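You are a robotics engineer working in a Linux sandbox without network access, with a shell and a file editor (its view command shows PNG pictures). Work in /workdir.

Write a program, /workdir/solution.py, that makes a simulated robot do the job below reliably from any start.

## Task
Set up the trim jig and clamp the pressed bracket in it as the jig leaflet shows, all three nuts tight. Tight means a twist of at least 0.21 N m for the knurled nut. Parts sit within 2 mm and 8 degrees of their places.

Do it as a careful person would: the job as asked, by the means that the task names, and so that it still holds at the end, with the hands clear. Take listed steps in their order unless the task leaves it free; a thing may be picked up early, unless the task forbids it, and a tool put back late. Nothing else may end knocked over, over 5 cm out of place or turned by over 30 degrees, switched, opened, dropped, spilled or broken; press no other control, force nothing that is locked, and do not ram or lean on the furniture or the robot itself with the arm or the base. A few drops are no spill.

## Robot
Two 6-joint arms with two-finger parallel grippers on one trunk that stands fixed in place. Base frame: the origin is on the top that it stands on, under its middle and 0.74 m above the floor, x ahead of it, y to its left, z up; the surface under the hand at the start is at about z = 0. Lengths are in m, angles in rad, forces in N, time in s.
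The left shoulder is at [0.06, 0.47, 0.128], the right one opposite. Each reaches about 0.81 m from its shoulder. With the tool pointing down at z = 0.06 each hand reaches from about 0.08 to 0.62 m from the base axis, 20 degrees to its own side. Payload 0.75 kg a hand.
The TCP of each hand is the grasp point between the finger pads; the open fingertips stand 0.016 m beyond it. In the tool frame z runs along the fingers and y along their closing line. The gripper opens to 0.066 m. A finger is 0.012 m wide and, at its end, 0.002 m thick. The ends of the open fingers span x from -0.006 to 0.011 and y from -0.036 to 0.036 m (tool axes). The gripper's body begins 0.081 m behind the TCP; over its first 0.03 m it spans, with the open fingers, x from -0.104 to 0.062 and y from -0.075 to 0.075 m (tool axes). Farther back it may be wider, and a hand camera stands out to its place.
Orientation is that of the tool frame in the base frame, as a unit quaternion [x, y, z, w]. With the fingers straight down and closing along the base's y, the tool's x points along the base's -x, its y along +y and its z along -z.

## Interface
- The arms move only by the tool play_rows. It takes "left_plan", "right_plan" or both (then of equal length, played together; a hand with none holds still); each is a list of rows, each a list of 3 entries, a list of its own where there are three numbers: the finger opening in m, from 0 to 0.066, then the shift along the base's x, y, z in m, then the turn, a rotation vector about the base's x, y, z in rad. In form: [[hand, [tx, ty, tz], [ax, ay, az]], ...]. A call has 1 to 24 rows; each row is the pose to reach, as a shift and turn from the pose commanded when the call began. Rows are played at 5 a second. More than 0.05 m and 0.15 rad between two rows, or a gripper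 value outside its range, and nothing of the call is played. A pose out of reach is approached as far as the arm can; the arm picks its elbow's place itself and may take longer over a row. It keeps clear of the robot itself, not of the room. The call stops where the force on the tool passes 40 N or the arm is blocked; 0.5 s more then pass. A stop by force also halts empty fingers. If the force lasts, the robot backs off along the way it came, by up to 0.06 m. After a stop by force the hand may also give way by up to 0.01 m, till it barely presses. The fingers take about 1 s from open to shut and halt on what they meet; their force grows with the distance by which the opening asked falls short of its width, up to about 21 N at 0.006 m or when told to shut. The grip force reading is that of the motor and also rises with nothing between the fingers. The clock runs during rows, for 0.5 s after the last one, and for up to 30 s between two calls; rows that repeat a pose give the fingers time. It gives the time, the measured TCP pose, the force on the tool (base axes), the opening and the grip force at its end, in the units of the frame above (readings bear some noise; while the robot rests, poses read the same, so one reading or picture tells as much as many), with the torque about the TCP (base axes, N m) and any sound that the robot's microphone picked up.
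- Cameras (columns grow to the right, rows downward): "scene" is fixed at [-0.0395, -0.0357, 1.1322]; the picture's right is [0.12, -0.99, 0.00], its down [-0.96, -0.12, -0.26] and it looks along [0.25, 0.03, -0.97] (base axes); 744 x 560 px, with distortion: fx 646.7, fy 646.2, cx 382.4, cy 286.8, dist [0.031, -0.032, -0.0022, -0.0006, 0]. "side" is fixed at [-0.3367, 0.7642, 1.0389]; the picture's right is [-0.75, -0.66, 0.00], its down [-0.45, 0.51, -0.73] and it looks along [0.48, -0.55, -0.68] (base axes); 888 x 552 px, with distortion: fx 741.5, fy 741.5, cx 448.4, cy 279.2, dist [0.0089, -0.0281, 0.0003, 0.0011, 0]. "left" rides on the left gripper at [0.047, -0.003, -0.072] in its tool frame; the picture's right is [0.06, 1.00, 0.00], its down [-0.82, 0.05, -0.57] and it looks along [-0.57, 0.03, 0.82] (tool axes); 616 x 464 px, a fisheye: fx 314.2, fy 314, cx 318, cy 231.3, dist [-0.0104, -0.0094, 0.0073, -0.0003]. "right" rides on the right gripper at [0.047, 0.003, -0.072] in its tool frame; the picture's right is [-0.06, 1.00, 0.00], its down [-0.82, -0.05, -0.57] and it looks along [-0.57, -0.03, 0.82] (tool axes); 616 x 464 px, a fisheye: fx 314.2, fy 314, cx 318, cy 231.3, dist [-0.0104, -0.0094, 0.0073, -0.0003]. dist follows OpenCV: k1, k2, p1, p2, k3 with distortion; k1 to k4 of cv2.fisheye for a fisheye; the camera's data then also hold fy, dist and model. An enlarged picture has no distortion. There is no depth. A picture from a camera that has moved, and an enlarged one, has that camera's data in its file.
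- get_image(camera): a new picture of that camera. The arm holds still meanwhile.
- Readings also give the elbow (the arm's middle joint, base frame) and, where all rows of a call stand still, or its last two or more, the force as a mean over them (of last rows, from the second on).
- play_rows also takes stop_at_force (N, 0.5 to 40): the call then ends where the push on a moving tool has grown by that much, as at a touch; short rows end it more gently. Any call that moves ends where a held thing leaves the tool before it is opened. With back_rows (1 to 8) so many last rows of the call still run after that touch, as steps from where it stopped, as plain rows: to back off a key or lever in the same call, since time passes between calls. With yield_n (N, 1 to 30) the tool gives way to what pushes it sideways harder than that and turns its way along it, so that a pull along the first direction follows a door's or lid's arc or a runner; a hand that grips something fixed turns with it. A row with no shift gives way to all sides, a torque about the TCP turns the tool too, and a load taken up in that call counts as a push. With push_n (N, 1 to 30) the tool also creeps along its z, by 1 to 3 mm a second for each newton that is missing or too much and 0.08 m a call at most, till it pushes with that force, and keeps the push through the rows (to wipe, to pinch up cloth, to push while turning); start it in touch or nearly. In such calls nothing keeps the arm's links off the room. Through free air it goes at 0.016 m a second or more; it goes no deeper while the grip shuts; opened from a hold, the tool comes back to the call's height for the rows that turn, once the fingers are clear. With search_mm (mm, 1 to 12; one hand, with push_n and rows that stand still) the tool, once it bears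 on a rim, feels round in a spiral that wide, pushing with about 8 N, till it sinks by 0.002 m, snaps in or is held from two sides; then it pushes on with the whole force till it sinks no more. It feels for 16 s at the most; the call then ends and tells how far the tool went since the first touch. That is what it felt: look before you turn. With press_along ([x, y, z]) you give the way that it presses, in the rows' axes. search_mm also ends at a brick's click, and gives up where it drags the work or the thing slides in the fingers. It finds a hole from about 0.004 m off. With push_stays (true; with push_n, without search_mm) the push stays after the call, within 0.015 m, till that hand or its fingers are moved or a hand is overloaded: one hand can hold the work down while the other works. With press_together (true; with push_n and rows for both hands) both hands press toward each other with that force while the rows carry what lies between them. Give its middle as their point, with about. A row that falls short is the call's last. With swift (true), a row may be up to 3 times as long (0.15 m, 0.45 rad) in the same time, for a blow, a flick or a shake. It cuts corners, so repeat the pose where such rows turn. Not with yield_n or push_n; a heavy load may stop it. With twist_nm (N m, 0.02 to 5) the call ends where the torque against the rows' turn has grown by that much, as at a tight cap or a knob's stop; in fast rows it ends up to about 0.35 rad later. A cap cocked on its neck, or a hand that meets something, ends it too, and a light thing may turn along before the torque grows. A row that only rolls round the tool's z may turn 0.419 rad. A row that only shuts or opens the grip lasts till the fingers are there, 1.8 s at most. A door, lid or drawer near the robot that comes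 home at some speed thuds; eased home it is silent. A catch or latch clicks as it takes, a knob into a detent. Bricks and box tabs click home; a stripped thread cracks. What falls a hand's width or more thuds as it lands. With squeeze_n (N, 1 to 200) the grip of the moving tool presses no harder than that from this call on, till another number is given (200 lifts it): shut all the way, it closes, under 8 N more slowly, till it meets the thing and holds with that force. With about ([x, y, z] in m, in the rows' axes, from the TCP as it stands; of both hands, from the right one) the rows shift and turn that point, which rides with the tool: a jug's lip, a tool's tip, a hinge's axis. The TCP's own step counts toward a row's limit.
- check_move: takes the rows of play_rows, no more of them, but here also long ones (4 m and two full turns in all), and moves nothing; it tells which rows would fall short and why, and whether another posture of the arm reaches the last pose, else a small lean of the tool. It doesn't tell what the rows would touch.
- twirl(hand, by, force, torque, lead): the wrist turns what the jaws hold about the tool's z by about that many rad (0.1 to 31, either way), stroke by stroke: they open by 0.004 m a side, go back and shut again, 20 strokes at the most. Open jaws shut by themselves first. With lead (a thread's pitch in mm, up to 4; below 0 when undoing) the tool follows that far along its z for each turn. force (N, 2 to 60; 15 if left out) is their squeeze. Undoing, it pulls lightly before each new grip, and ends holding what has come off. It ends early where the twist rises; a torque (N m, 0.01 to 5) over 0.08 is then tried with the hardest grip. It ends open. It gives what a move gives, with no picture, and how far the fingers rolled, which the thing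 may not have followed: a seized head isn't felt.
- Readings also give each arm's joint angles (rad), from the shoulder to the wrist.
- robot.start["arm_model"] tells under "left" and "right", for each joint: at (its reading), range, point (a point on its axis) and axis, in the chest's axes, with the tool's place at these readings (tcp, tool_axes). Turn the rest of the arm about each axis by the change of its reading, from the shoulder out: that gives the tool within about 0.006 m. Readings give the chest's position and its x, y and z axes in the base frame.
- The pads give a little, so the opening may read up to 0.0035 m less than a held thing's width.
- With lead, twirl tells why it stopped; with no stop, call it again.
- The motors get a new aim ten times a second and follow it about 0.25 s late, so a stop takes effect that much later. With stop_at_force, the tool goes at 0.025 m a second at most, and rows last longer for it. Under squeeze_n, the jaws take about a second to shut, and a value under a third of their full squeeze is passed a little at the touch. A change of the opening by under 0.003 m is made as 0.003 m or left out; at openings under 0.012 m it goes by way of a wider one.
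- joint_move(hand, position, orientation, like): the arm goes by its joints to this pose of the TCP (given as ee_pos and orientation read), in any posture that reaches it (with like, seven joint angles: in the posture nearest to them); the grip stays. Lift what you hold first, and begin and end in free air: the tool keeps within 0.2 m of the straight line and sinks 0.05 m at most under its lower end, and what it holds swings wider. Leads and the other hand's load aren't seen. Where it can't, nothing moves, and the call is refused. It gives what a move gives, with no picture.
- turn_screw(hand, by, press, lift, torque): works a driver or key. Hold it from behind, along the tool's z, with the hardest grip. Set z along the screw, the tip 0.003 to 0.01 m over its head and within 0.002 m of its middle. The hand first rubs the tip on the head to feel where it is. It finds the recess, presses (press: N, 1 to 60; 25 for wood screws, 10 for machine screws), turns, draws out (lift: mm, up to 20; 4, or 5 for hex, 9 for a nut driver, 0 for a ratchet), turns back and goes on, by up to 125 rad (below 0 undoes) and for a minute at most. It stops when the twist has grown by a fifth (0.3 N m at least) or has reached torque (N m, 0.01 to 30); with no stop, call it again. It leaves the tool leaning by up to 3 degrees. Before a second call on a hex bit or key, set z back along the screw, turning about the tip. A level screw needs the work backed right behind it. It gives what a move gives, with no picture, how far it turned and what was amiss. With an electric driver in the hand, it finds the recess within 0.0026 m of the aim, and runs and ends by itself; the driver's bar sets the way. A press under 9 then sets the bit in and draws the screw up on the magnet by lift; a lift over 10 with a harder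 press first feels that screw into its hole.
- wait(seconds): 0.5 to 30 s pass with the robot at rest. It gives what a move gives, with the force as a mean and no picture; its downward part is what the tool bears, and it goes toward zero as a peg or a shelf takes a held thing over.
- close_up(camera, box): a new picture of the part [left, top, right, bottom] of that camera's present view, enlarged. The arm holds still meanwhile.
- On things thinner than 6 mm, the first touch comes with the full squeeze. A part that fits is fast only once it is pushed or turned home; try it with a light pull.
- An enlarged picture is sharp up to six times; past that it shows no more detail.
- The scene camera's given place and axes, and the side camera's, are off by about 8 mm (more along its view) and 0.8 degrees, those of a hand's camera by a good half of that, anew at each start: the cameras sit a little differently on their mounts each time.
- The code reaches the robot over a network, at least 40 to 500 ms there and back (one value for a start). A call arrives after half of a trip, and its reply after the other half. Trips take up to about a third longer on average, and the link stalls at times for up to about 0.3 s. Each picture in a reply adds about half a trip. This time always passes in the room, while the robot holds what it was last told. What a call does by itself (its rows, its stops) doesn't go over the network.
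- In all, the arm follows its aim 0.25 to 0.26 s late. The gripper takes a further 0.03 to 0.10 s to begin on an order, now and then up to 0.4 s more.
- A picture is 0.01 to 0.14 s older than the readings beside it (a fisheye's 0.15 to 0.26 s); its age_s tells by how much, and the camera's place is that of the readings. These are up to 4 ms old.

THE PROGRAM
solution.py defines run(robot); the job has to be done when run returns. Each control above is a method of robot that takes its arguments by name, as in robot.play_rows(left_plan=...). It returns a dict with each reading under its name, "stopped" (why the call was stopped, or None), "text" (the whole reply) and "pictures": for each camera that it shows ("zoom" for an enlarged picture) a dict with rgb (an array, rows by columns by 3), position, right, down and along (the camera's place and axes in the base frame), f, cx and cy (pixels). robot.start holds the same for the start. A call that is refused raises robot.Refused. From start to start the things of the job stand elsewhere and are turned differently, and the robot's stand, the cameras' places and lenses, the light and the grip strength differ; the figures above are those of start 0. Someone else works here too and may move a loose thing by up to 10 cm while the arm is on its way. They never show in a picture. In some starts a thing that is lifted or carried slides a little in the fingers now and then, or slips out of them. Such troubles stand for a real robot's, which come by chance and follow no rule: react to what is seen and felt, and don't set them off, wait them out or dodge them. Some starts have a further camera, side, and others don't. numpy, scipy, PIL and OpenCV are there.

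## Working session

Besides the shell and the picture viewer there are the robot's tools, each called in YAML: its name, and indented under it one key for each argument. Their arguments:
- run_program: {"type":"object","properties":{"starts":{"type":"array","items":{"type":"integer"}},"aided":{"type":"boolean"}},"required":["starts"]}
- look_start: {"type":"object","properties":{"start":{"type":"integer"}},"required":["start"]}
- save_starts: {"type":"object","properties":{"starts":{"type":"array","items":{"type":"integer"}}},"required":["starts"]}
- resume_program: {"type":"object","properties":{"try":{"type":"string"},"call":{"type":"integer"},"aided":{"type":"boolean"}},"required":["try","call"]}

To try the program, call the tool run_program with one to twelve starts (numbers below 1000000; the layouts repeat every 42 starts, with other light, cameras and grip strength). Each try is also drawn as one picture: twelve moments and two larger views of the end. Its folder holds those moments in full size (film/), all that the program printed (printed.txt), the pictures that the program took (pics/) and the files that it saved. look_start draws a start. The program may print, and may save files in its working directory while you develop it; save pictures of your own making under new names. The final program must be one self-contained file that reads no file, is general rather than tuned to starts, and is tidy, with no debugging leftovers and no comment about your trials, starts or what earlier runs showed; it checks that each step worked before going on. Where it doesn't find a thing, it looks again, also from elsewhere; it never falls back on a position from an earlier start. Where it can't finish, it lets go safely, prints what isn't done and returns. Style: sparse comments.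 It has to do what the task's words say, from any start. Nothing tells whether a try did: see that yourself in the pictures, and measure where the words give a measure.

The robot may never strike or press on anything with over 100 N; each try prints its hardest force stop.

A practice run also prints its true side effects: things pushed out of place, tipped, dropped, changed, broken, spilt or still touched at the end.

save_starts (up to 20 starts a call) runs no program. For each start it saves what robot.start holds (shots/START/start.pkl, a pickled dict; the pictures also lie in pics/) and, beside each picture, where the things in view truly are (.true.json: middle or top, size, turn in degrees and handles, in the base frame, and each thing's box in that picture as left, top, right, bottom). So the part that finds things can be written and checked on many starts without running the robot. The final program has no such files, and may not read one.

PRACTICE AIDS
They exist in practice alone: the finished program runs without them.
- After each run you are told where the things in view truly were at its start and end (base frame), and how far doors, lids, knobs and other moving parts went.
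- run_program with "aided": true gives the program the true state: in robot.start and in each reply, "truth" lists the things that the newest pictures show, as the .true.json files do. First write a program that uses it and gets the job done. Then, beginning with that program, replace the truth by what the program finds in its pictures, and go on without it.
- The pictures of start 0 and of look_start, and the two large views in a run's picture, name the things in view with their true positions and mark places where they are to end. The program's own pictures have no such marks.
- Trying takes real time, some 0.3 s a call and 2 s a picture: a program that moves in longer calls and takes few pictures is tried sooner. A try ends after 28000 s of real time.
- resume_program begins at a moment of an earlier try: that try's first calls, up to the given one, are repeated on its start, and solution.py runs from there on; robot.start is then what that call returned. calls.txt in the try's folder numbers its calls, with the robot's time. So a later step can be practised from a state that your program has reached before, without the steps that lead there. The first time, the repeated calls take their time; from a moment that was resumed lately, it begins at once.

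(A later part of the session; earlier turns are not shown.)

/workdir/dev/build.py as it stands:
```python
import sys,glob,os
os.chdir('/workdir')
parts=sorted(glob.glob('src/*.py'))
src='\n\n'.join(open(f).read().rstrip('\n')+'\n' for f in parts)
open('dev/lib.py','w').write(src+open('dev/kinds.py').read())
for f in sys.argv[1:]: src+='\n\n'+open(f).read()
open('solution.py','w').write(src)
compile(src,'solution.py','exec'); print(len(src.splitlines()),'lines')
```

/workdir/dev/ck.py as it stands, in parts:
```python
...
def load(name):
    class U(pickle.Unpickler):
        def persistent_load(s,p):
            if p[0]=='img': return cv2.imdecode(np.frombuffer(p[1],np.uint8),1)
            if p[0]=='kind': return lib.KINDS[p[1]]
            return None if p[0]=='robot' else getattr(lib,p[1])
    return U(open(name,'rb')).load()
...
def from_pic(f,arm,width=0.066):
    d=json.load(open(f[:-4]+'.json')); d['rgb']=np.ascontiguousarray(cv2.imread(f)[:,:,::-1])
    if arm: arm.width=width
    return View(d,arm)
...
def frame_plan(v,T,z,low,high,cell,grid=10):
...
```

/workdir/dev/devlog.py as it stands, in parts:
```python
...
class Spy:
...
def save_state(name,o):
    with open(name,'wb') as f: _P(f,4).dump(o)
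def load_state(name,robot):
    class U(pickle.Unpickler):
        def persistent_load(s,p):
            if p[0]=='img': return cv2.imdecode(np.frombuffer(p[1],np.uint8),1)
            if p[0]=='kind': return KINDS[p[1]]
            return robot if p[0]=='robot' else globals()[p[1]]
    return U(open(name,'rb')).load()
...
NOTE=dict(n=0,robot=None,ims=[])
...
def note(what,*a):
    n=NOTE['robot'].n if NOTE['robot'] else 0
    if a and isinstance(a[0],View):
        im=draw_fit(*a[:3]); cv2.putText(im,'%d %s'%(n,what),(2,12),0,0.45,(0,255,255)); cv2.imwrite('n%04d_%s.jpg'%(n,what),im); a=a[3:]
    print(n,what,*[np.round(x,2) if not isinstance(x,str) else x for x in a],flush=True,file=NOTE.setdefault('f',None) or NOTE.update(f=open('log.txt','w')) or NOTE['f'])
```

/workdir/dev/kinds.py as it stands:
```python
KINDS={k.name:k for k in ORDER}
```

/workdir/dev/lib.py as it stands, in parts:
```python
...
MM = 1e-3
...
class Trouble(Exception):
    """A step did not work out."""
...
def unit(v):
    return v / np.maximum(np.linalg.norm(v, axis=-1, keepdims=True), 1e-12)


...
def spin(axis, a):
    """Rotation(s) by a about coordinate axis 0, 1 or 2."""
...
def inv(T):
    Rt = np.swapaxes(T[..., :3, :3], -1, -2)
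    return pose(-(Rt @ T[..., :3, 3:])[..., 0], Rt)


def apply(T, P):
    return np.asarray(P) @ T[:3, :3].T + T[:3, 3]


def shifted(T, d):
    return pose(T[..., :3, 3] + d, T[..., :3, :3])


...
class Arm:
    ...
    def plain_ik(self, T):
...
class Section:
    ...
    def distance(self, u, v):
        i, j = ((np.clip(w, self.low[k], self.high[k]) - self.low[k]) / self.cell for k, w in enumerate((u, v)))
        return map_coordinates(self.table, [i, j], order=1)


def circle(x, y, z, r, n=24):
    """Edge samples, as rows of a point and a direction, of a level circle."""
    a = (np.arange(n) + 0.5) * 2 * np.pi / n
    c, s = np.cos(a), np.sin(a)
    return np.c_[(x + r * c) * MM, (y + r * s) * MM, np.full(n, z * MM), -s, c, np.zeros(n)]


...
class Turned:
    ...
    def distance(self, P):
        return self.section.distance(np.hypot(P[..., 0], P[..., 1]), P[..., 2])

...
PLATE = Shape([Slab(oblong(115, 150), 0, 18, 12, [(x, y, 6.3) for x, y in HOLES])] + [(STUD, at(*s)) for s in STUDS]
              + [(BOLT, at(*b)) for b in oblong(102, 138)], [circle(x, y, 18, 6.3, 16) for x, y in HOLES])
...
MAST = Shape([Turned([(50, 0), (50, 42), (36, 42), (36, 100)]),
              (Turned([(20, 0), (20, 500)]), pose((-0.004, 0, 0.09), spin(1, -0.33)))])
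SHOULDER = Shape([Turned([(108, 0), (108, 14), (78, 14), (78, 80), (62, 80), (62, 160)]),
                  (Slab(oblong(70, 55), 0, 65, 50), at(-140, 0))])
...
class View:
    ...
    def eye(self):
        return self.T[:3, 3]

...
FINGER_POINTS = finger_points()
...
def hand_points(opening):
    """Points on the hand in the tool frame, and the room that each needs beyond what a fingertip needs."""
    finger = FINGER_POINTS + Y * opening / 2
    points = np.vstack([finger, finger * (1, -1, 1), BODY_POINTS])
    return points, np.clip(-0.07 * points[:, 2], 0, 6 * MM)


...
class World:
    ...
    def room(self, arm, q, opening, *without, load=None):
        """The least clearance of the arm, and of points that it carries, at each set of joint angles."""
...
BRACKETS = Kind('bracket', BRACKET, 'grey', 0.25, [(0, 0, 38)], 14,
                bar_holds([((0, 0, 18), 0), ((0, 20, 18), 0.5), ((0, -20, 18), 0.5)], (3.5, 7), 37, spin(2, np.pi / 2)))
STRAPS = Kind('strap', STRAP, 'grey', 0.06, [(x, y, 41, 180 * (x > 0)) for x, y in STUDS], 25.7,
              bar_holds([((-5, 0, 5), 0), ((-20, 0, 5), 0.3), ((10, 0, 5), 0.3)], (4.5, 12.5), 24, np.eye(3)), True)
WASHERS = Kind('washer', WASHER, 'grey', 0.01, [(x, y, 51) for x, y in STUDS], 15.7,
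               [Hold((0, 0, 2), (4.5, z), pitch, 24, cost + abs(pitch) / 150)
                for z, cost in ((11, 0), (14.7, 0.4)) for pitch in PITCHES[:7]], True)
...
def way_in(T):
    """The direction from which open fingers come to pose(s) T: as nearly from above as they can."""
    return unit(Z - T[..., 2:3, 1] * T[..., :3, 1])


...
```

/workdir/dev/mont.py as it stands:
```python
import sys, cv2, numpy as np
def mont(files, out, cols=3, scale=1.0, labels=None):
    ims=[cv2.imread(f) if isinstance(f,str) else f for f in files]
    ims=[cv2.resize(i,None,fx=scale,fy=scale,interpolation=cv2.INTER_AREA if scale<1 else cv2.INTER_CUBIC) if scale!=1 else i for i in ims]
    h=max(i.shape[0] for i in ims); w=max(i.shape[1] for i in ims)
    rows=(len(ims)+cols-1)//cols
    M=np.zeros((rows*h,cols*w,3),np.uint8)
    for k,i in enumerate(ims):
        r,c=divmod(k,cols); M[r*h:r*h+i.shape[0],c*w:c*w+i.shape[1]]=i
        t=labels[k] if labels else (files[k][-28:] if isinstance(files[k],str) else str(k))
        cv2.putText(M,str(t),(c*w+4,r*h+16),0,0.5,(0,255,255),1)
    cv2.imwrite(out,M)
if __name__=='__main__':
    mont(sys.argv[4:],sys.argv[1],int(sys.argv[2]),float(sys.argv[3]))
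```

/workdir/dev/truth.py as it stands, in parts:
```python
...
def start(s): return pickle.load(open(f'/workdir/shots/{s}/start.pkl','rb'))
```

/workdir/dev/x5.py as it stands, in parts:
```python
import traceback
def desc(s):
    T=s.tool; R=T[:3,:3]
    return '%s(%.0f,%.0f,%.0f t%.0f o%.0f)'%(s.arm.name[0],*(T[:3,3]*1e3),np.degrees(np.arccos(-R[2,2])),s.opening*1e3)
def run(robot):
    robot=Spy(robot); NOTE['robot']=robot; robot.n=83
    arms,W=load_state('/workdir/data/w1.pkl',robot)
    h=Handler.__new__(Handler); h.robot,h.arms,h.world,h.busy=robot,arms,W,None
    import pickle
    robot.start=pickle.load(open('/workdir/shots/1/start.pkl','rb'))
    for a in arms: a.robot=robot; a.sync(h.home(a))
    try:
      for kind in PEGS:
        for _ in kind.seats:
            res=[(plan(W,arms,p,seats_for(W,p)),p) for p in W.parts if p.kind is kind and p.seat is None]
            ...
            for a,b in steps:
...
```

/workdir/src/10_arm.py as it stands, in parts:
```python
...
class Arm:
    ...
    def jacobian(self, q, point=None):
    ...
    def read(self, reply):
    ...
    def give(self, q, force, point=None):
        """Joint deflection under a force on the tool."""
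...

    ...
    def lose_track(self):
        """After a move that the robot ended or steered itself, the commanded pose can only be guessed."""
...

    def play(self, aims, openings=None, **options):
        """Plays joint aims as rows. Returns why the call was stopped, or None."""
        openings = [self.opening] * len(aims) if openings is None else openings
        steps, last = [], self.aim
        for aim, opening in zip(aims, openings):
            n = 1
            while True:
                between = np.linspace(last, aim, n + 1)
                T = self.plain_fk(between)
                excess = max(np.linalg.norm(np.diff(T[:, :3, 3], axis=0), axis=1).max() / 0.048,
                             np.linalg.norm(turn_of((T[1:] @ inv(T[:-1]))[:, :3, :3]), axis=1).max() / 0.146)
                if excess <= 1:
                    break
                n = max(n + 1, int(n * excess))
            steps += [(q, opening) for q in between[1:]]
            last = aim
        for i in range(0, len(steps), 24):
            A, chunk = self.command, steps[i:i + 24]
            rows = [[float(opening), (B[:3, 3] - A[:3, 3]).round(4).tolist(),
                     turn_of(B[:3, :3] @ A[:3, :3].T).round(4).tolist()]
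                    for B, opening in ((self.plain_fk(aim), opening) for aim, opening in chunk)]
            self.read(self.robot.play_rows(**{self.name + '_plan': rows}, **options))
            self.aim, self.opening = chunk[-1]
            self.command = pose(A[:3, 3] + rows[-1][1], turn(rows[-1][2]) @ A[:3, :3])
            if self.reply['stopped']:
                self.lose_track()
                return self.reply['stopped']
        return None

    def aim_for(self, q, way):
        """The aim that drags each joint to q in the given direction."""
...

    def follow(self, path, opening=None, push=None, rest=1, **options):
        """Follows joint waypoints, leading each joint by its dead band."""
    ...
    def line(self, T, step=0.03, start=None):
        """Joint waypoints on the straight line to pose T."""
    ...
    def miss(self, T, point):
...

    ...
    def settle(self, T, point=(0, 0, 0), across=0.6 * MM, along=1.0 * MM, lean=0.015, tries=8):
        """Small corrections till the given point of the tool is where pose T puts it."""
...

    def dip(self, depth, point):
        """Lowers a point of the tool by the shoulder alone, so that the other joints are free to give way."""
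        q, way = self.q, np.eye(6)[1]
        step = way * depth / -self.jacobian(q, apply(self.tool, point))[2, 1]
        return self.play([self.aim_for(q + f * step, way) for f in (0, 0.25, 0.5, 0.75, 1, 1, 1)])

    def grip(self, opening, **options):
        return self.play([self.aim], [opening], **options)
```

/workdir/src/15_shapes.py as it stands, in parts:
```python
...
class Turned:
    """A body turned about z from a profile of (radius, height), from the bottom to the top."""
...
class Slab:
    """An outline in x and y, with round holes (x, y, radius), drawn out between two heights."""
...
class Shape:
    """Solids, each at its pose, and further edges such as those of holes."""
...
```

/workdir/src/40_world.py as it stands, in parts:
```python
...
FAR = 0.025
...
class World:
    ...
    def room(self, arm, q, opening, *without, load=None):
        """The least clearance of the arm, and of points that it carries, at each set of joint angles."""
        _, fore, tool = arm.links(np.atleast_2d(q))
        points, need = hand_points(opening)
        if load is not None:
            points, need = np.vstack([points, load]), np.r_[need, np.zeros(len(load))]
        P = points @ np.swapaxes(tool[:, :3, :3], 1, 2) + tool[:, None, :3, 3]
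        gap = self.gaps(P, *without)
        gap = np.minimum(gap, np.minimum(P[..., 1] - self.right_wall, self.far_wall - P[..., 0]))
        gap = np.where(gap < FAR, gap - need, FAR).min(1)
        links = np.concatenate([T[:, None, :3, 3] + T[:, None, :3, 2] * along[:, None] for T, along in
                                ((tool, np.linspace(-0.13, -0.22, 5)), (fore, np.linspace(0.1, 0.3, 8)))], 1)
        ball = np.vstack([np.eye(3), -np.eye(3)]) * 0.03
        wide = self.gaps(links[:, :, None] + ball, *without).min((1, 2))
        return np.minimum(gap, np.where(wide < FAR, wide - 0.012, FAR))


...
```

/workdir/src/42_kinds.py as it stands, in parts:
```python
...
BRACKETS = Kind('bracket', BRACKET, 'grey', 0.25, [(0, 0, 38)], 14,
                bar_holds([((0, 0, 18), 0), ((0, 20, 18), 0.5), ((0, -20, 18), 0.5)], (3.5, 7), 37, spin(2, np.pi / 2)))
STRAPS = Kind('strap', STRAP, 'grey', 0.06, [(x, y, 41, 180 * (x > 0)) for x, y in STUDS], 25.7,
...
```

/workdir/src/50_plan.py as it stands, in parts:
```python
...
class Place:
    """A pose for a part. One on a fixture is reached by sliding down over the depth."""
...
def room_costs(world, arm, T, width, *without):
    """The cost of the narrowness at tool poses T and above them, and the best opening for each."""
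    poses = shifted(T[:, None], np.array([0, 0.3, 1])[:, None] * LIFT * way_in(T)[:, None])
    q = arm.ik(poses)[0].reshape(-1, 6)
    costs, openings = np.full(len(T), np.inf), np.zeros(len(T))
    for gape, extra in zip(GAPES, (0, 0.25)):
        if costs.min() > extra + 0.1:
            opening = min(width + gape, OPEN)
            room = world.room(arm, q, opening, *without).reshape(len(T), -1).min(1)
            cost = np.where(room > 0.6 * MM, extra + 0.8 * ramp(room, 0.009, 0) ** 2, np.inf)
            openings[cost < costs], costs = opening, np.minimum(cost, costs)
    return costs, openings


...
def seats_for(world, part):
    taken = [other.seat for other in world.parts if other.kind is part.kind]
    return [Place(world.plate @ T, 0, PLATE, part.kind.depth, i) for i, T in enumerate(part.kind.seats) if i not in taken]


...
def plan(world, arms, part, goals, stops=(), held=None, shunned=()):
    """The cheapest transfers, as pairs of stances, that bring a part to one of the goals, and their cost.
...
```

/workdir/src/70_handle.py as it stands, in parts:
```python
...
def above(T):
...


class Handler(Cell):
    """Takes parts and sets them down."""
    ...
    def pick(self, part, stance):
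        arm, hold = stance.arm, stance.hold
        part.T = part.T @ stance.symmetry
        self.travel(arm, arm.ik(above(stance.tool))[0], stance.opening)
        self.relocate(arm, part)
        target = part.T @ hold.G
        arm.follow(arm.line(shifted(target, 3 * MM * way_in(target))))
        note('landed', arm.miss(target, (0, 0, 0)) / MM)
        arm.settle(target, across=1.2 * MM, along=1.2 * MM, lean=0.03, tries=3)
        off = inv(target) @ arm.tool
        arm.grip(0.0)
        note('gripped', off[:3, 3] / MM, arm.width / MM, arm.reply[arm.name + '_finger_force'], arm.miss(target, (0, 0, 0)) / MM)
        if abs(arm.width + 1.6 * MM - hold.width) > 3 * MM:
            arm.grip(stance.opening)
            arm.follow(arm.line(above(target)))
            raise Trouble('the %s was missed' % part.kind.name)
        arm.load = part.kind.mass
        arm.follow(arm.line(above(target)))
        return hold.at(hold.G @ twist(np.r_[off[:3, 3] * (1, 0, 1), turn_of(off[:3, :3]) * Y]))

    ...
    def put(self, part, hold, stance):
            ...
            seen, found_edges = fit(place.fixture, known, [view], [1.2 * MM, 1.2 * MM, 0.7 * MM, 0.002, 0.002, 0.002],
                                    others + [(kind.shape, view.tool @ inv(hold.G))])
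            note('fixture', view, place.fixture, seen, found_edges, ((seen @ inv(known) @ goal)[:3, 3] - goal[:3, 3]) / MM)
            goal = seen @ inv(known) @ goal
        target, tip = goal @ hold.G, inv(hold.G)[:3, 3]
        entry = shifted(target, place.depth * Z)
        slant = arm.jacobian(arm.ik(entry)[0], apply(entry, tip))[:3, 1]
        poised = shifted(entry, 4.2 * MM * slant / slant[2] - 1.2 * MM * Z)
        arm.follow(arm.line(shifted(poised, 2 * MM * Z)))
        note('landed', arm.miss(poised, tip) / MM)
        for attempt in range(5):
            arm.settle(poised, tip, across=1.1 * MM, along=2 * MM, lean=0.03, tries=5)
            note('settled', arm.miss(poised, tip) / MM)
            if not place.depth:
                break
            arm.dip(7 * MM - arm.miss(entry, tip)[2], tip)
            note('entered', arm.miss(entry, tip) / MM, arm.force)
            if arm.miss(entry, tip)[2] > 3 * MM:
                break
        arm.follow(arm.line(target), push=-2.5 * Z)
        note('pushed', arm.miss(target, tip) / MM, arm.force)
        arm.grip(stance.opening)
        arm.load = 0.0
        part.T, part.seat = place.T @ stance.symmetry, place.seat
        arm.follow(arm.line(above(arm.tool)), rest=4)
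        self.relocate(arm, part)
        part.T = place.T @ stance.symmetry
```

run_program:
  starts: [1]

```text
start 1: the program ran to its end; ended at 35 s after 402 calls; force stops 0; side effects: none; picture: runs/025_start1/film.png
truly, at the start (base frame, m): black rest button middle [0.079, 0.245, 0.016], turned 57.0 degrees; black rest button middle [0.351, 0.403, 0.016], turned -81.0 degrees; black rest button middle [0.489, 0.317, 0.016], turned 169.0 degrees; brass locating pin middle [0.091, 0.024, 0.023], turned -134.0 degrees; brass locating pin middle [0.179, 0.368, 0.023], turned -147.0 degrees; red guide post middle [0.421, 0.34, 0.036], turned 57.0 degrees; red guide post middle [0.475, 0.085, 0.036], turned 115.0 degrees; blue heel post middle [0.172, 0.197, 0.02], turned 61.0 degrees; blue heel post middle [0.225, 0.398, 0.02], turned -175.0 degrees; blue heel post middle [0.222, 0.302, 0.02], turned 36.0 degrees; pressed seat bracket middle [0.414, -0.508, 0.015], turned 22.0 degrees; clamp strap middle [0.431, -0.277, 0.02], turned -99.0 degrees; thick washer middle [0.35, -0.264, 0.017], turned -99.0 degrees; clamp strap middle [0.424, -0.322, 0.02], turned -99.0 degrees; thick washer middle [0.343, -0.309, 0.017], turned -99.0 degrees; clamp strap middle [0.416, -0.368, 0.02], turned -99.0 degrees
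truly, at the end (base frame, m): black rest button middle [0.079, 0.245, 0.016], turned 57.0 degrees; black rest button middle [0.351, 0.403, 0.016], turned -81.0 degrees; black rest button middle [0.489, 0.317, 0.016], turned 169.0 degrees; brass locating pin middle [0.091, 0.024, 0.023], turned -134.0 degrees; brass locating pin middle [0.179, 0.368, 0.023], turned -147.0 degrees; red guide post middle [0.421, 0.34, 0.036], turned 57.0 degrees; red guide post middle [0.475, 0.085, 0.036], turned 115.0 degrees; blue heel post middle [0.172, 0.197, 0.02], turned 61.0 degrees; blue heel post middle [0.225, 0.398, 0.02], turned -175.0 degrees; blue heel post middle [0.222, 0.302, 0.02], turned 36.0 degrees; pressed seat bracket middle [0.414, -0.508, 0.015], turned 22.0 degrees; clamp strap middle [0.431, -0.277, 0.02], turned -99.0 degrees; thick washer middle [0.35, -0.264, 0.017], turned -99.0 degrees; clamp strap middle [0.424, -0.322, 0.02], turned -99.0 degrees; thick washer middle [0.343, -0.309, 0.017], turned -99.0 degrees; clamp strap middle [0.416, -0.368, 0.02], turned -99.0 degrees
[("left hand would fall short: row (row : the arm would meet the robot's body; short by m and rad; no clear postu", 214), ("right hand would fall short: row (row : the arm would meet the robot's body; short by m and rad; no clear post", 115), ('left hand would fall short: row (row : joint at its end (is at the shoulder); short by m and rad; no clear pos', 37), ('right hand would fall short: row (row : joint at its end (is at the shoulder); short by m and rad; no clear po', 22), ('every row is in reach', 9), ('left hand would fall short: row (row : the arm would meet the other arm; short by m and rad; no clear posture ', 2), ('left hand would fall short: row (row : the arm is stretched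; short by m and rad; no clear posture reaches the ', 1)]
```

```bash
cd /workdir/dev; cat > m21.py <<'E'
from ck import *
import re
out=pickle.load(open('../runs/025_start1/sc.pkl','rb')); arms,W=load('../data/w1.pkl')
B=[]
for name,mast,T,o,t in out:
    m=re.search(r"row (\d+): the arm would meet the robot's body; short by ([\d.]+) m",t)
    if not m: continue
    k=int(m[1])-1
    if k<8: continue
    d=unit(T[k,:3,3]-T[k-1,:3,3]); B.append((name,mast,shifted(T[k],-d*float(m[2])),o))
pickle.dump(B,open('../data/selfcol.pkl','wb'))
print(len(B))
im=np.full((500,1000,3),255,np.uint8)
for name,mast,T,o in B:
    arm=arms[name=='right']; c=np.zeros(3) if mast else arm.base*(1,1,0)
    pts,_=hand_points(o); P=apply(T,pts)-c; r=np.hypot(P[:,0],P[:,1]); 
    sh=MAST if mast else SHOULDER; g=sh.distance(P,0.03 if 0 else 0.029); 
    i=r.argmin() if not mast else (r+0.3*P[:,2]).argmin()
    col=(0,0,255) if i<2*len(FINGER_POINTS) else (255,0,0)
    cv2.circle(im,(int(r[i]*2500)+500*mast,int(490-P[i,2]*2500)),2,col,-1)
for k in range(0,200,20):
    for off in (0,500): cv2.putText(im,str(k),(int(k*2.5)+off,498),0,0.35,0); im[::5,int(k*2.5)+off]=0
    cv2.putText(im,str(k),(0,int(490-k*2.5)),0,0.35,0)
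cv2.imwrite('/tmp/m.png',im)
E
python3 m21.py
```

```text
329
```

View /tmp/m.png

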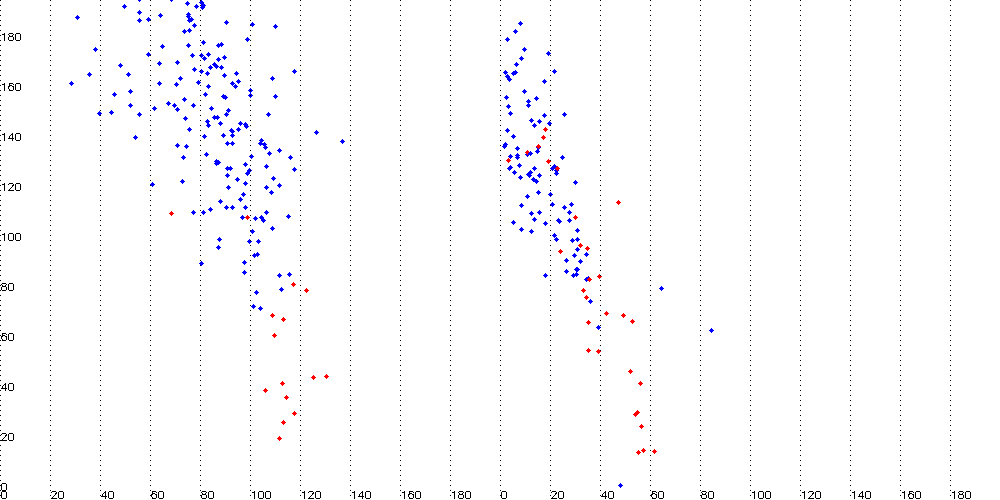

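```bash
cd /workdir/dev; cat > m22.py <<'E'
from ck import *
B=pickle.load(open('../data/selfcol.pkl','rb')); arms,W=load('../data/w1.pkl')
D=[]
for name,mast,T,o in B:
    arm=arms[name=='right']
    if mast: continue
    P=apply(T,hand_points(o)[0])-arm.base*(1,1,0); D.append((P,arm.plain_ik(T)[0][0]))
def box(P,lo,hi):
    d=np.maximum(lo-P,P-hi); return np.linalg.norm(np.maximum(d,0),axis=1)+np.minimum(d.max(1),0)
def res(x):
    out=[]
    for P,q0 in D:
        a=box(P,np.array([-0.2,-x[1],-1]),np.array([x[0],x[1],x[2]])).min()
        b=box(P@spin(2,q0),np.array([-x[3],-x[4],-1]),np.array([x[3],x[4],x[5]])).min()
        out.append(min(a,b))
    return np.array(out)
r=least_squares(res,[0.1,0.1,0.08,0.06,0.06,0.16],loss='soft_l1',f_scale=0.003); print(r.x*1e3,np.percentile(res(r.x),[0,5,25,50,75,90,95,100])*1e3)
for name,mast,T,o in B:
    pass
g=[MAST.distance(apply(T,hand_points(o)[0])).min() for name,mast,T,o in B if mast]
print(np.percentile(g,[0,5,25,50,75,90,95,100])*1e3)
E
python3 m22.py
```

```text
[108.09 102.84  79.61  69.79  35.96 166.18] [-22.5  -16.82  -8.49  -0.3    4.66  10.31  13.44  20.22]
[-14.55 -10.31  -3.83  -0.58   3.05   7.33  10.64  25.  ]
```

```bash
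cd /workdir; python3 - <<'E'
p='src/10_arm.py'; s=open(p).read()
old=s[s.index("    def dip("):s.index("    def grip(")]
new='''    def dip(self, depth, point):
        """Lowers a point of the tool by the shoulder alone, then stirs it so that it slides down any chamfer."""
        q, way, tip = self.q, np.eye(6)[1], apply(self.tool, point)
        step = way * depth / -self.jacobian(q, tip)[2, 1]
        aims = [self.aim_for(q + f * step, way) for f in (0, 0.25, 0.5, 0.75, 1)]
        stirs = [self.give(q, force * spin(2, 1.2 * k) @ X, tip) * (1 - way)
                 for k, force in enumerate([2.0] * 3 + [3.5] * 11 + [1.5, 0, 0])]
        return self.play(aims + [aims[-1] + stir for stir in stirs])

'''
s=s.replace(old,new)
s=s.replace("""            if self.reply['stopped']:
                self.lose_track()
                return self.reply['stopped']
""","""            if self.reply['stopped'] or 'out of reach' in self.reply['text']:
                self.lose_track()
                return self.reply['stopped'] or 'out of reach'
""")
open(p,'w').write(s)
p='src/15_shapes.py'; s=open(p).read()
s+='''SHOULDER_GUARD = Shape([Slab([(-210, -110), (115, -110), (115, 110), (-210, 110)], 0, 86, 50), Turned([(76, 0), (76, 172)])])
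'''
open(p,'w').write(s)
p='src/40_world.py'; s=open(p).read()
s=s.replace("""        gap = np.minimum(gap, np.minimum(P[..., 1] - self.right_wall, self.far_wall - P[..., 0]))
""","""        gap = np.minimum(gap, np.minimum(P[..., 1] - self.right_wall, self.far_wall - P[..., 0]))
        gap = np.minimum(gap, SHOULDER_GUARD.distance(P - arm.base * (1, 1, 0), FAR))
""")
open(p,'w').write(s)
p='src/70_handle.py'; s=open(p).read()
s=s.replace("""        arm.follow(arm.line(shifted(target, 3 * MM * way_in(target))))
        note('landed', arm.miss(target, (0, 0, 0)) / MM)
        arm.settle(target, across=1.2 * MM, along=1.2 * MM, lean=0.03, tries=3)
        off = inv(target) @ arm.tool
        arm.grip(0.0)
""","""        stopped = arm.follow(arm.line(shifted(target, 1.5 * MM * way_in(target))), rest=2)
        note('landed', arm.miss(target, (0, 0, 0)) / MM, str(stopped))
        if not stopped:
            arm.settle(target, across=1.5 * MM, along=1.5 * MM, lean=0.03, tries=3)
        if np.linalg.norm(arm.miss(target, (0, 0, 0))[:3]) > 4 * MM:
            arm.follow(arm.line(above(target)))
            raise Trouble('the hand does not get to the %s' % part.kind.name)
        arm.grip(0.0)
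        off = inv(target) @ arm.tool
""")
s=s.replace("across=1.1 * MM, along=2 * MM, lean=0.03, tries=5","across=1.3 * MM, along=2 * MM, lean=0.03, tries=5")
s=s.replace("arm.line(shifted(poised, 2 * MM * Z)))","arm.line(shifted(poised, 1 * MM * Z)), rest=2)")
open(p,'w').write(s)
E
python3 dev/build.py dev/devlog.py dev/x5.py
```

```text
1730 lines
```

resume_program:
  try: "020_start1"
  call: 83

```text
start 1: the program ran to its end; ended at 472 s after 175 calls; force stops 0; side effects: none; picture: runs/026_start1/film.png
truly, at the start (base frame, m): black rest button middle [0.079, 0.245, 0.016], turned 57.0 degrees; black rest button middle [0.351, 0.403, 0.016], turned -81.0 degrees; black rest button middle [0.489, 0.317, 0.016], turned 169.0 degrees; brass locating pin middle [0.091, 0.024, 0.023], turned -134.0 degrees; brass locating pin middle [0.179, 0.368, 0.023], turned -147.0 degrees; red guide post middle [0.421, 0.34, 0.036], turned 57.0 degrees; red guide post middle [0.475, 0.085, 0.036], turned 115.0 degrees; blue heel post middle [0.172, 0.197, 0.02], turned 61.0 degrees; blue heel post middle [0.225, 0.398, 0.02], turned -175.0 degrees; blue heel post middle [0.222, 0.302, 0.02], turned 36.0 degrees; pressed seat bracket middle [0.414, -0.508, 0.015], turned 22.0 degrees; clamp strap middle [0.431, -0.277, 0.02], turned -99.0 degrees; thick washer middle [0.35, -0.264, 0.017], turned -99.0 degrees; clamp strap middle [0.424, -0.322, 0.02], turned -99.0 degrees; thick washer middle [0.343, -0.309, 0.017], turned -99.0 degrees; clamp strap middle [0.416, -0.368, 0.02], turned -99.0 degrees
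truly, at the end (base frame, m): black rest button middle [0.303, 0.046, 0.022], turned 72.0 degrees; black rest button middle [0.367, -0.05, 0.022], turned 70.0 degrees; black rest button middle [0.303, -0.146, 0.022], turned -161.0 degrees; brass locating pin middle [0.367, 0.046, 0.029], turned 32.0 degrees; brass locating pin middle [0.367, -0.146, 0.029], turned 16.0 degrees; red guide post middle [0.335, 0.078, 0.042], turned 57.0 degrees; red guide post middle [0.335, -0.178, 0.042], turned 145.0 degrees; blue heel post middle [0.239, -0.146, 0.026], turned -168.0 degrees; blue heel post middle [0.431, -0.05, 0.026], turned -5.0 degrees; blue heel post middle [0.239, 0.046, 0.026], turned -145.0 degrees; pressed seat bracket middle [0.414, -0.508, 0.015], turned 22.0 degrees; clamp strap middle [0.431, -0.277, 0.02], turned -99.0 degrees; thick washer middle [0.35, -0.264, 0.017], turned -99.0 degrees; clamp strap middle [0.424, -0.322, 0.02], turned -99.0 degrees; thick washer middle [0.343, -0.309, 0.017], turned -99.0 degrees; clamp strap middle [0.416, -0.368, 0.02], turned -99.0 degrees
258
```

```bash
cd /workdir; grep -E "^[0-9]+ (--|settled|entered|pushed)" runs/026_start1/log.txt | cut -c1-50
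```

```text
85 -- rest button l(83,244,35 t0 o37) l(306,46,41 
95 settled [ 0.86  0.11  1.6   1.47  2.86 -3.56]
96 entered [  0.23  -0.52   8.06 -14.15  -4.36  -4
97 pushed [ 0.09 -0.15 -0.55  1.29 -2.74 -3.12] [ 
100 -- rest button l(358,402,33 t15 o37) l(360,-47
112 settled [  0.65  -0.24   1.4   -5.17 -14.38   
113 entered [  0.41  -0.44  10.23 -16.4  -20.82   
114 pushed [ 0.02 -0.19  0.26  4.23  4.59 -1.39] [
117 -- rest button l(496,323,30 t40 o37) l(305,-13
128 settled [-0.17 -0.12  0.24  5.6   2.22 -4.63]
129 entered [-1.36  1.07  0.69  3.95 -8.66 -5.88] 
130 settled [-0.17  0.78  0.24 -3.17 -8.79  1.65]
131 entered [ -0.93   1.79   0.08  -5.29 -18.84   
134 settled [ 0.27  1.25 -1.78 -4.61 -0.2   5.96]
135 entered [  0.06   0.17  10.5  -25.28 -10.38   
136 pushed [-0.17  0.44 -0.62  0.51  1.1  -1.86] [
139 -- locating pin l(88,19,35 t0 o37) l(370,47,41
151 settled [-0.24  0.63 -0.23 -0.24 -2.91  1.17]
152 entered [  0.33  -0.19   7.25 -12.58 -12.02  -
153 pushed [ 0.06 -0.26 -1.61  3.76  8.35 -2.24] [
156 -- locating pin l(186,361,33 t40 o37) l(359,-1
167 settled [-0.21 -0.6   0.92  3.75 -6.75 -4.92]
168 entered [ 0.6  -1.34  5.98 -9.05 -8.06  2.44] 
169 pushed [ 0.2  -0.83 -1.02 -2.54  3.4   3.77] [
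172 -- heel post l(226,301,36 t0 o37) l(234,45,42 
183 settled [ 0.27 -0.7  -0.91  0.46  4.19  2.18]
184 entered [  0.9   -0.6    6.21 -14.9   -5.03   
185 pushed [-0.12 -0.11 -0.02  0.02 -0.79 -3.12] [
188 -- heel post l(180,196,33 t28 o37) l(232,-141,
198 settled [-0.34  0.14 -1.16  1.29 -5.22 -6.6 ]
199 entered [  0.38  -0.81   8.73 -17.37 -11.68  -
200 pushed [ 0.21 -0.4   0.81  2.12  2.77  0.65] [
203 -- heel post l(233,397,33 t28 o37) l(422,-49,3
219 settled [ 0.34  1.13 -0.04  5.41 -5.21  8.38]
220 entered [  0.04   0.08   6.62  -5.71 -10.43   
221 pushed [ 0.53 -0.06  0.04  3.97 -3.48  0.72] [
224 -- guide post l(424,339,45 t0 o36) l(338,77,51
235 settled [-0.54  0.52  0.71 -0.48 -2.5   2.75]
236 entered [  0.83  -0.94   9.74 -15.34 -15.4    
237 pushed [ 0.67 -0.77 -1.78  4.03  6.35  2.24] [
240 -- guide post r(473,83,46 t40 o36) r(334,-181,
253 settled [-0.08  0.15  1.43 -0.85  0.49  3.6 ]
254 entered [  0.45  -0.15   9.08  10.29 -20.44   
255 pushed [-0.38 -0.59 -0.08 -1.43 -1.31  4.55] [
```

```bash
cd /workdir; python3 - <<'E'
p='src/10_arm.py'; s=open(p).read()
old=s[s.index("    def dip("):s.index("    def grip(")]
new='''    def dip(self, depth, point, force):
        """Lowers a point of the tool by the shoulder alone, then presses and stirs it so that it finds a chamfer."""
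        q, way, tip = self.q, np.eye(6)[1], apply(self.tool, point)
        step = way * depth / -self.jacobian(q, tip)[2, 1]
        aims = [self.aim_for(q + f * step, way) for f in (0, 0.5, 1)]
        stirs = [self.give(q, -min(k / 2 + 0.5, 1) * force * Z, tip) + self.give(q, stir * spin(2, 1.2 * k) @ X, tip) * (1 - way)
                 for k, stir in enumerate([0] * 2 + [2.0] * 3 + [3.5] * 11 + [1.5, 0, 0])]
        return self.play(aims + [aims[-1] + stir for stir in stirs])

'''
s=s.replace(old,new)
open(p,'w').write(s)
p='src/50_plan.py'; s=open(p).read()
s=s.replace("""            room = world.room(arm, q, opening, *without).reshape(len(T), -1).min(1)
""","""            room = np.minimum(shut, world.room(arm, q, opening, *without).reshape(len(T), -1).min(1))
""").replace("""    costs, openings = np.full(len(T), np.inf), np.zeros(len(T))
""","""    costs, openings = np.full(len(T), np.inf), np.zeros(len(T))
    shut = world.room(arm, q[::3], width, *without)
""")
s=s.replace("""    return [Place(world.plate @ T, 0, PLATE, part.kind.depth, i) for i, T in enumerate(part.kind.seats) if i not in taken]""",
"""    fall = WASHER_FALL * (part.kind is WASHERS)
    return [Place(shifted(world.plate @ T, fall * Z), 0, PLATE, part.kind.depth - fall, i)
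            for i, T in enumerate(part.kind.seats) if i not in taken]""").replace("GAPES = ","WASHER_FALL = 3 * MM\nGAPES = ")
open(p,'w').write(s)
p='src/70_handle.py'; s=open(p).read()
s=s.replace("arm.dip(7 * MM - arm.miss(entry, tip)[2], tip)","arm.dip(1.5 * MM - arm.miss(entry, tip)[2], tip, 5.0)")
s=s.replace("lean=0.03, tries=5)","lean=min(0.03, 1.6 * MM / kind.shape.radius), tries=5)")
s=s.replace("""        arm.follow(arm.line(target), push=-2.5 * Z)
""","""        arm.follow(arm.line(target), push=None if kind is WASHERS else -2.5 * Z)
""")
s=s.replace("""        part.T, part.seat = place.T @ stance.symmetry, place.seat
""","""        rest = (place.T if place.seat is None else self.world.plate @ kind.seats[place.seat]) @ stance.symmetry
        part.T, part.seat = rest, place.seat
""").replace("""        part.T = place.T @ stance.symmetry
""","""        part.T = rest
""")
open(p,'w').write(s)
E
cat > dev/x5.py <<'E'
import traceback
def desc(s):
    T=s.tool; R=T[:3,:3]
    return '%s(%.0f,%.0f,%.0f t%.0f o%.0f)'%(s.arm.name[0],*(T[:3,3]*1e3),np.degrees(np.arccos(-R[2,2])),s.opening*1e3)
def run(robot):
    robot=Spy(robot); NOTE['robot']=robot; robot.n=258
    arms,W=load_state('/workdir/runs/026_start1/ck.pkl',robot)
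    h=Handler.__new__(Handler); h.robot,h.arms,h.world,h.busy=robot,arms,W,arms[1]
    robot.start=pickle.load(open('/workdir/shots/1/start.pkl','rb'))
    try:
      for kind in [BRACKETS,STRAPS,WASHERS]:
        for _ in kind.seats:
            res=[(plan(W,arms,p,seats_for(W,p)),p) for p in W.parts if p.kind is kind and p.seat is None]
            (cost,steps),p=min(res,key=lambda r:r[0][0])
            for a,b in steps:
                note('--',kind.name,desc(a),desc(b))
                hold=h.pick(p,a); h.put(p,hold,b)
    except Exception: print(traceback.format_exc()[-900:])
    save_state('ck.pkl',(arms,W)); print(robot.n)
E
python3 dev/build.py dev/devlog.py dev/x5.py
```

```text
1733 lines
```

resume_program:
  try: "026_start1"
  call: 258

```text
start 1: the program ran to its end; ended at 487 s after 7 calls; force stops 0; side effects: none; picture: runs/027_start1/film.png
truly, at the start (base frame, m): black rest button middle [0.079, 0.245, 0.016], turned 57.0 degrees; black rest button middle [0.351, 0.403, 0.016], turned -81.0 degrees; black rest button middle [0.489, 0.317, 0.016], turned 169.0 degrees; brass locating pin middle [0.091, 0.024, 0.023], turned -134.0 degrees; brass locating pin middle [0.179, 0.368, 0.023], turned -147.0 degrees; red guide post middle [0.421, 0.34, 0.036], turned 57.0 degrees; red guide post middle [0.475, 0.085, 0.036], turned 115.0 degrees; blue heel post middle [0.172, 0.197, 0.02], turned 61.0 degrees; blue heel post middle [0.225, 0.398, 0.02], turned -175.0 degrees; blue heel post middle [0.222, 0.302, 0.02], turned 36.0 degrees; pressed seat bracket middle [0.414, -0.508, 0.015], turned 22.0 degrees; clamp strap middle [0.431, -0.277, 0.02], turned -99.0 degrees; thick washer middle [0.35, -0.264, 0.017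], turned -99.0 degrees; clamp strap middle [0.424, -0.322, 0.02], turned -99.0 degrees; thick washer middle [0.343, -0.309, 0.017], turned -99.0 degrees; clamp strap middle [0.416, -0.368, 0.02], turned -99.0 degrees
truly, at the end (base frame, m): black rest button middle [0.303, 0.046, 0.022], turned 72.0 degrees; black rest button middle [0.367, -0.05, 0.022], turned 70.0 degrees; black rest button middle [0.303, -0.146, 0.022], turned -161.0 degrees; brass locating pin middle [0.367, 0.046, 0.029], turned 38.0 degrees; brass locating pin middle [0.367, -0.146, 0.029], turned 16.0 degrees; red guide post middle [0.335, 0.078, 0.042], turned 56.0 degrees; red guide post middle [0.335, -0.178, 0.042], turned 145.0 degrees; blue heel post middle [0.239, -0.146, 0.026], turned -164.0 degrees; blue heel post middle [0.431, -0.05, 0.026], turned -5.0 degrees; blue heel post middle [0.239, 0.046, 0.026], turned -143.0 degrees; pressed seat bracket middle [0.414, -0.508, 0.015], turned 22.0 degrees; clamp strap middle [0.431, -0.277, 0.02], turned -99.0 degrees; thick washer middle [0.35, -0.264, 0.017], turned -99.0 degrees; clamp strap middle [0.424, -0.322, 0.02], turned -99.0 degrees; thick washer middle [0.343, -0.309, 0.017], turned -99.0 degrees; clamp strap middle [0.416, -0.368, 0.02], turned -99.0 degrees
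Traceback (most recent call last):
  File "solution.py", line 1731, in run
    hold=h.pick(p,a); h.put(p,hold,b)
  File "solution.py", line 1610, in pick
    raise Trouble('the %s was missed' % part.kind.name)
<run_path>.Trouble: the bracket was missed

265
```

```bash
cd /workdir; cut -c1-75 runs/027_start1/log.txt; cd runs/027_start1; python3 ../../dev/mont.py /tmp/m.png 4 1 $(ls n*.jpg | head -8) $(ls n*.jpg | tail -4)
```

```text
258 -- bracket r(410,-511,25 t0 o52) r(334,-47,63 t0 o52)
261 relocate 0.8 [-0.42  0.27  0.07]
262 landed [-1.1  -0.24 -0.43 -2.96  5.24  4.08] None
263 gripped [ 0.94 -0.08 -0.24] 38.9 33.0 [-0.84 -0.42 -0.23 -3.14  4.91  0
```

View /tmp/m.png

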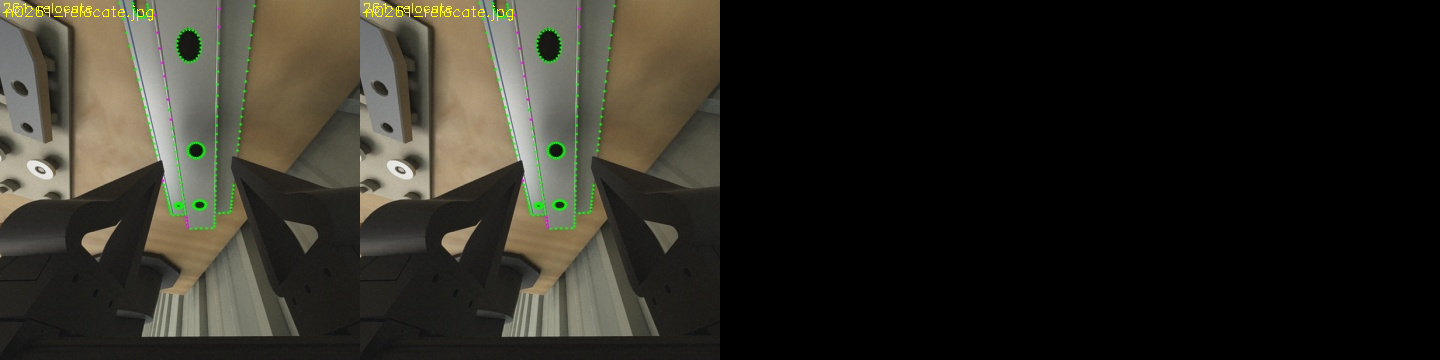

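```bash
cd /workdir/dev; ls ../runs/027_start1/pics | tail -3; cat > m23.py <<'E'
from ck import *
arms,W=load('../runs/027_start1/ck.pkl'); B=[p for p in W.parts if p.kind is BRACKETS][0]
f=sorted(glob.glob('../runs/027_start1/pics/*zoom*.png'))[-1]
v=from_pic(f,arms[1],0.052); print(v.size)
ims=[frame_plan(v,B.T,z,(-55,-40),(55,0),0.12,5) for z in (3,29.2)]
cv2.imwrite('/tmp/m.png',np.vstack(ims))
print(apply(inv(B.T),v.eye)*1e3)
E
python3 m23.py
```

```text
300_zoom.png
303_zoom.json
303_zoom.png
[616 616]
[ -2.9  -51.06 149.53]
```

View /tmp/m.png

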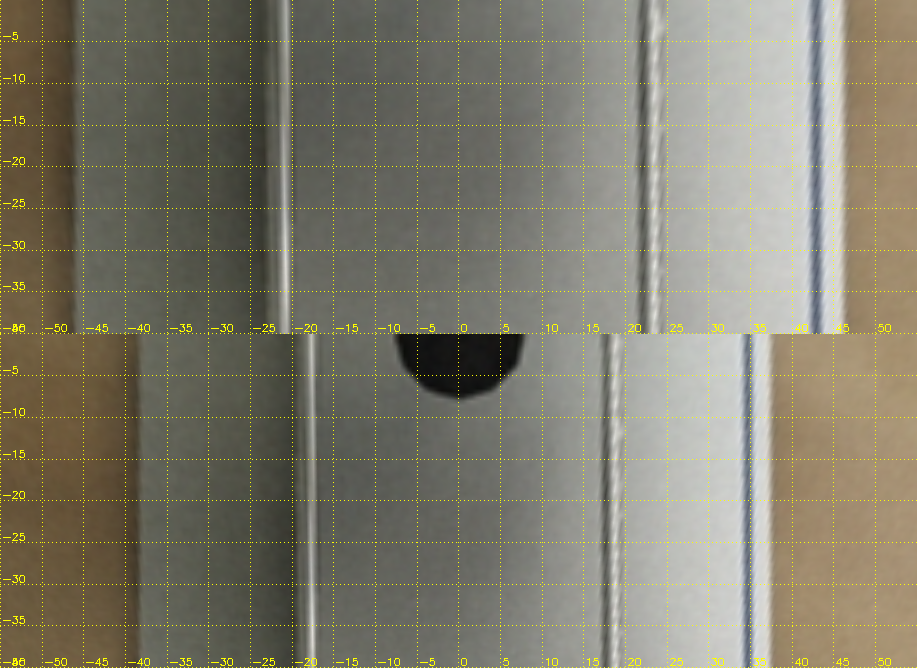

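```bash
cd /workdir; sed -i 's/^HAT = .*/HAT = [(-46, 0), (46, 0), (46, 3), (20, 3), (18.5, 29.2), (-18.5, 29.2), (-20, 3), (-46, 3)]/' src/15_shapes.py; sed -i 's/(3.5, 7), 37, spin/(3.5, 7), 40, spin/' src/42_kinds.py; python3 dev/build.py dev/devlog.py dev/x5.py
```

```text
1733 lines
```

resume_program:
  try: "026_start1"
  call: 258

```text
start 1: the program ran to its end; ended at 675 s after 114 calls; force stops 0; side effects: none; picture: runs/028_start1/film.png
truly, at the start (base frame, m): black rest button middle [0.079, 0.245, 0.016], turned 57.0 degrees; black rest button middle [0.351, 0.403, 0.016], turned -81.0 degrees; black rest button middle [0.489, 0.317, 0.016], turned 169.0 degrees; brass locating pin middle [0.091, 0.024, 0.023], turned -134.0 degrees; brass locating pin middle [0.179, 0.368, 0.023], turned -147.0 degrees; red guide post middle [0.421, 0.34, 0.036], turned 57.0 degrees; red guide post middle [0.475, 0.085, 0.036], turned 115.0 degrees; blue heel post middle [0.172, 0.197, 0.02], turned 61.0 degrees; blue heel post middle [0.225, 0.398, 0.02], turned -175.0 degrees; blue heel post middle [0.222, 0.302, 0.02], turned 36.0 degrees; pressed seat bracket middle [0.414, -0.508, 0.015], turned 22.0 degrees; clamp strap middle [0.431, -0.277, 0.02], turned -99.0 degrees; thick washer middle [0.35, -0.264, 0.017], turned -99.0 degrees; clamp strap middle [0.424, -0.322, 0.02], turned -99.0 degrees; thick washer middle [0.343, -0.309, 0.017], turned -99.0 degrees; clamp strap middle [0.416, -0.368, 0.02], turned -99.0 degrees
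truly, at the end (base frame, m): black rest button middle [0.303, 0.046, 0.022], turned 72.0 degrees; black rest button middle [0.367, -0.05, 0.022], turned 70.0 degrees; black rest button middle [0.303, -0.146, 0.022], turned -161.0 degrees; brass locating pin middle [0.367, 0.047, 0.029], turned 36.0 degrees; brass locating pin middle [0.367, -0.145, 0.029], turned 14.0 degrees; red guide post middle [0.335, 0.078, 0.042], turned 56.0 degrees; red guide post middle [0.335, -0.178, 0.042], turned 145.0 degrees; blue heel post middle [0.239, -0.146, 0.026], turned -164.0 degrees; blue heel post middle [0.431, -0.05, 0.026], turned -5.0 degrees; blue heel post middle [0.239, 0.046, 0.026], turned -143.0 degrees; pressed seat bracket middle [0.336, -0.049, 0.053], turned -90.0 degrees; clamp strap middle [0.401, -0.05, 0.046], turned 90.0 degrees; thick washer middle [0.27, 0.046, 0.053], turned 172.0 degrees; clamp strap middle [0.268, 0.046, 0.046], turned -90.0 degrees; thick washer middle [0.399, -0.05, 0.053], turned -67.0 degrees; clamp strap middle [0.268, -0.146, 0.046], turned -90.0 degrees
372
```

```bash
cd /workdir; grep -v landed runs/028_start1/log.txt | cut -c1-62; cd runs/028_start1; python3 ../../dev/mont.py /tmp/m.png 4 1 $(ls n*.jpg | head -8) $(ls n*.jpg | tail -4)
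```

```text
258 -- bracket r(410,-511,25 t0 o55) r(334,-47,63 t0 o55)
261 relocate 0.8 [-0.5   0.19  0.15]
264 gripped [ 0.57 -0.16  0.22] 38.9 32.5 [-0.47 -0.36  0.22 -
268 held 0.62 [0.15 0.38 0.09] [0.06 0.05 0.16]
268 fixture 0.67 [-0.05  0.05  0.65]
269 settled [ 0.78  0.97  0.28 -4.97 -3.21 -2.51]
270 entered [  0.93   2.1   10.18  18.41 -16.18  -0.83] [-3.2 
271 pushed [-0.62 -0.76  0.33  4.2   3.22 -0.35] [ 3.9  5.5 -2
274 relocate 0.72 [0.68 0.86 0.41]
274 -- strap r(423,-277,33 t0 o39) r(408,-51,58 t0 o39)
276 relocate 0.76 [-0.07 -0.3   0.98]
279 gripped [ 0.5   0.18 -0.29] 23.3 33.1 [-0.47  0.26 -0.29  
283 held 0.66 [0.25 0.63 0.25] [-0.11  0.79  0.14]
283 fixture 0.84 [0.55 0.27 0.11]
285 settled [ 0.12 -0.38  0.16 -2.08 -1.95  0.81]
286 entered [ -0.02   0.61  11.61  15.26 -10.07   4.74] [3.1 3
287 pushed [ 0.21  0.58 -0.74 -4.1   5.58  3.57] [6.4 7.2 1.5]
290 relocate 0.67 [ 0.34 -0.46  0.65]
290 -- strap r(415,-322,33 t0 o39) r(261,45,58 t0 o39)
293 relocate 0.76 [-0.27 -0.44  0.77]
295 gripped [ 0.91 -0.08 -1.07] 23.3 32.6 [-0.91  0.06 -1.07  
298 held 0.7 [-0.78  0.36  1.66] [ 0.04 -0.44 -0.27]
298 fixture 0.58 [-1.   -0.62 -0.18]
304 settled [ -0.08  -0.14   1.72   9.84 -11.48   1.88]
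305 entered [  0.23   0.64  10.46  34.29 -21.01   2.02] [-1.  
306 pushed [ 0.75 -0.15  0.61  0.41  1.06 -3.44] [ 3.8  9.8 -1
309 relocate 0.81 [-0.51 -0.41  0.21]
309 -- strap r(408,-368,33 t0 o39) r(261,-147,58 t0 o39)
311 relocate 0.74 [-0.13 -0.27  0.81]
314 gripped [-0.23 -0.4   1.  ] 23.3 32.6 [ 0.16 -0.43  1.   -
317 held 0.66 [-0.37  0.65  0.04] [-0.28  1.23  0.04]
317 fixture 0.56 [-0.69 -0.14 -0.17]
318 settled [-0.05  0.08 -1.22 -0.1   4.44 -4.38]
319 entered [ 0.27  0.92  5.1  19.54 -7.14 -6.78] [ 1.2 -0.3  
320 pushed [ 0.22  0.1  -0.27 -3.21 -1.94  3.71] [0.5 2.  9.2]
323 relocate 0.83 [-0.82  0.04  0.25]
323 -- washer r(346,-310,32 t0 o39) r(401,-48,71 t0 o39)
326 relocate 0.72 [0.7  0.44 0.41]
329 gripped [0.28 0.14 1.51] 21.8 32.8 [ 0.29 -0.11  1.51  1.1
332 held 0.6 [ 0.05  0.56 -0.26] [ 0.02  0.04 -0.  ]
332 fixture 0.55 [0.36 0.42 0.35]
333 settled [-1.   -0.24 -0.74  0.2  -2.4  -0.64]
334 entered [  0.21   1.01   8.55  19.05 -17.91  -0.83] [-3.4 
335 pushed [ 0.08  0.82 -1.34  2.    3.52 -3.88] [ 5.8  6.8 -1
338 relocate 0.79 [ 0.44 -0.22  0.46]
338 -- washer r(339,-356,32 t0 o39) r(271,-143,71 t0 o39)
340 relocate 0.72 [0.64 0.6  0.41]
344 gripped [-2.45  0.81 -0.28] 21.5 33.4 [-2.36 -1.06 -0.28  
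347 held 0.64 [-0.16  0.5  -0.25] [-0.01 -0.15  0.  ]
347 fixture 0.7 [-0.42  0.36  0.99]
349 settled [-0.29  0.1   1.24  1.24 -2.63  1.96]
350 entered [ -0.04   0.55   5.36  12.46 -12.5    0.21] [-0.5 
351 pushed [-0.04  0.47  0.42 -0.32 -1.58  0.06] [0.7 2.5 2.2]
354 relocate 0.78 [-0.32  0.21  0.2 ]
354 -- washer r(354,-265,32 t0 o39) r(271,41,71 t0 o39)
356 relocate 0.72 [0.5  0.73 0.36]
359 gripped [ 0.82 -0.8   0.49] 21.8 32.7 [ 0.73  0.88  0.49  
362 held 0.59 [-0.52  0.59 -0.43] [ 0.2  -0.15  0.  ]
362 fixture 0.7 [ 0.34 -0.17  0.95]
367 settled [-0.45  0.87 -1.44 12.07 -4.71 -1.32]
368 entered [ -0.38   1.38  10.69  31.18 -16.09   4.3 ] [1.5 2
369 pushed [-0.37  0.7   0.13  3.14 -1.08  2.67] [ 4.9  9.6 -0
372 relocate 0.82 [ 0.16 -0.07  0.44]
```

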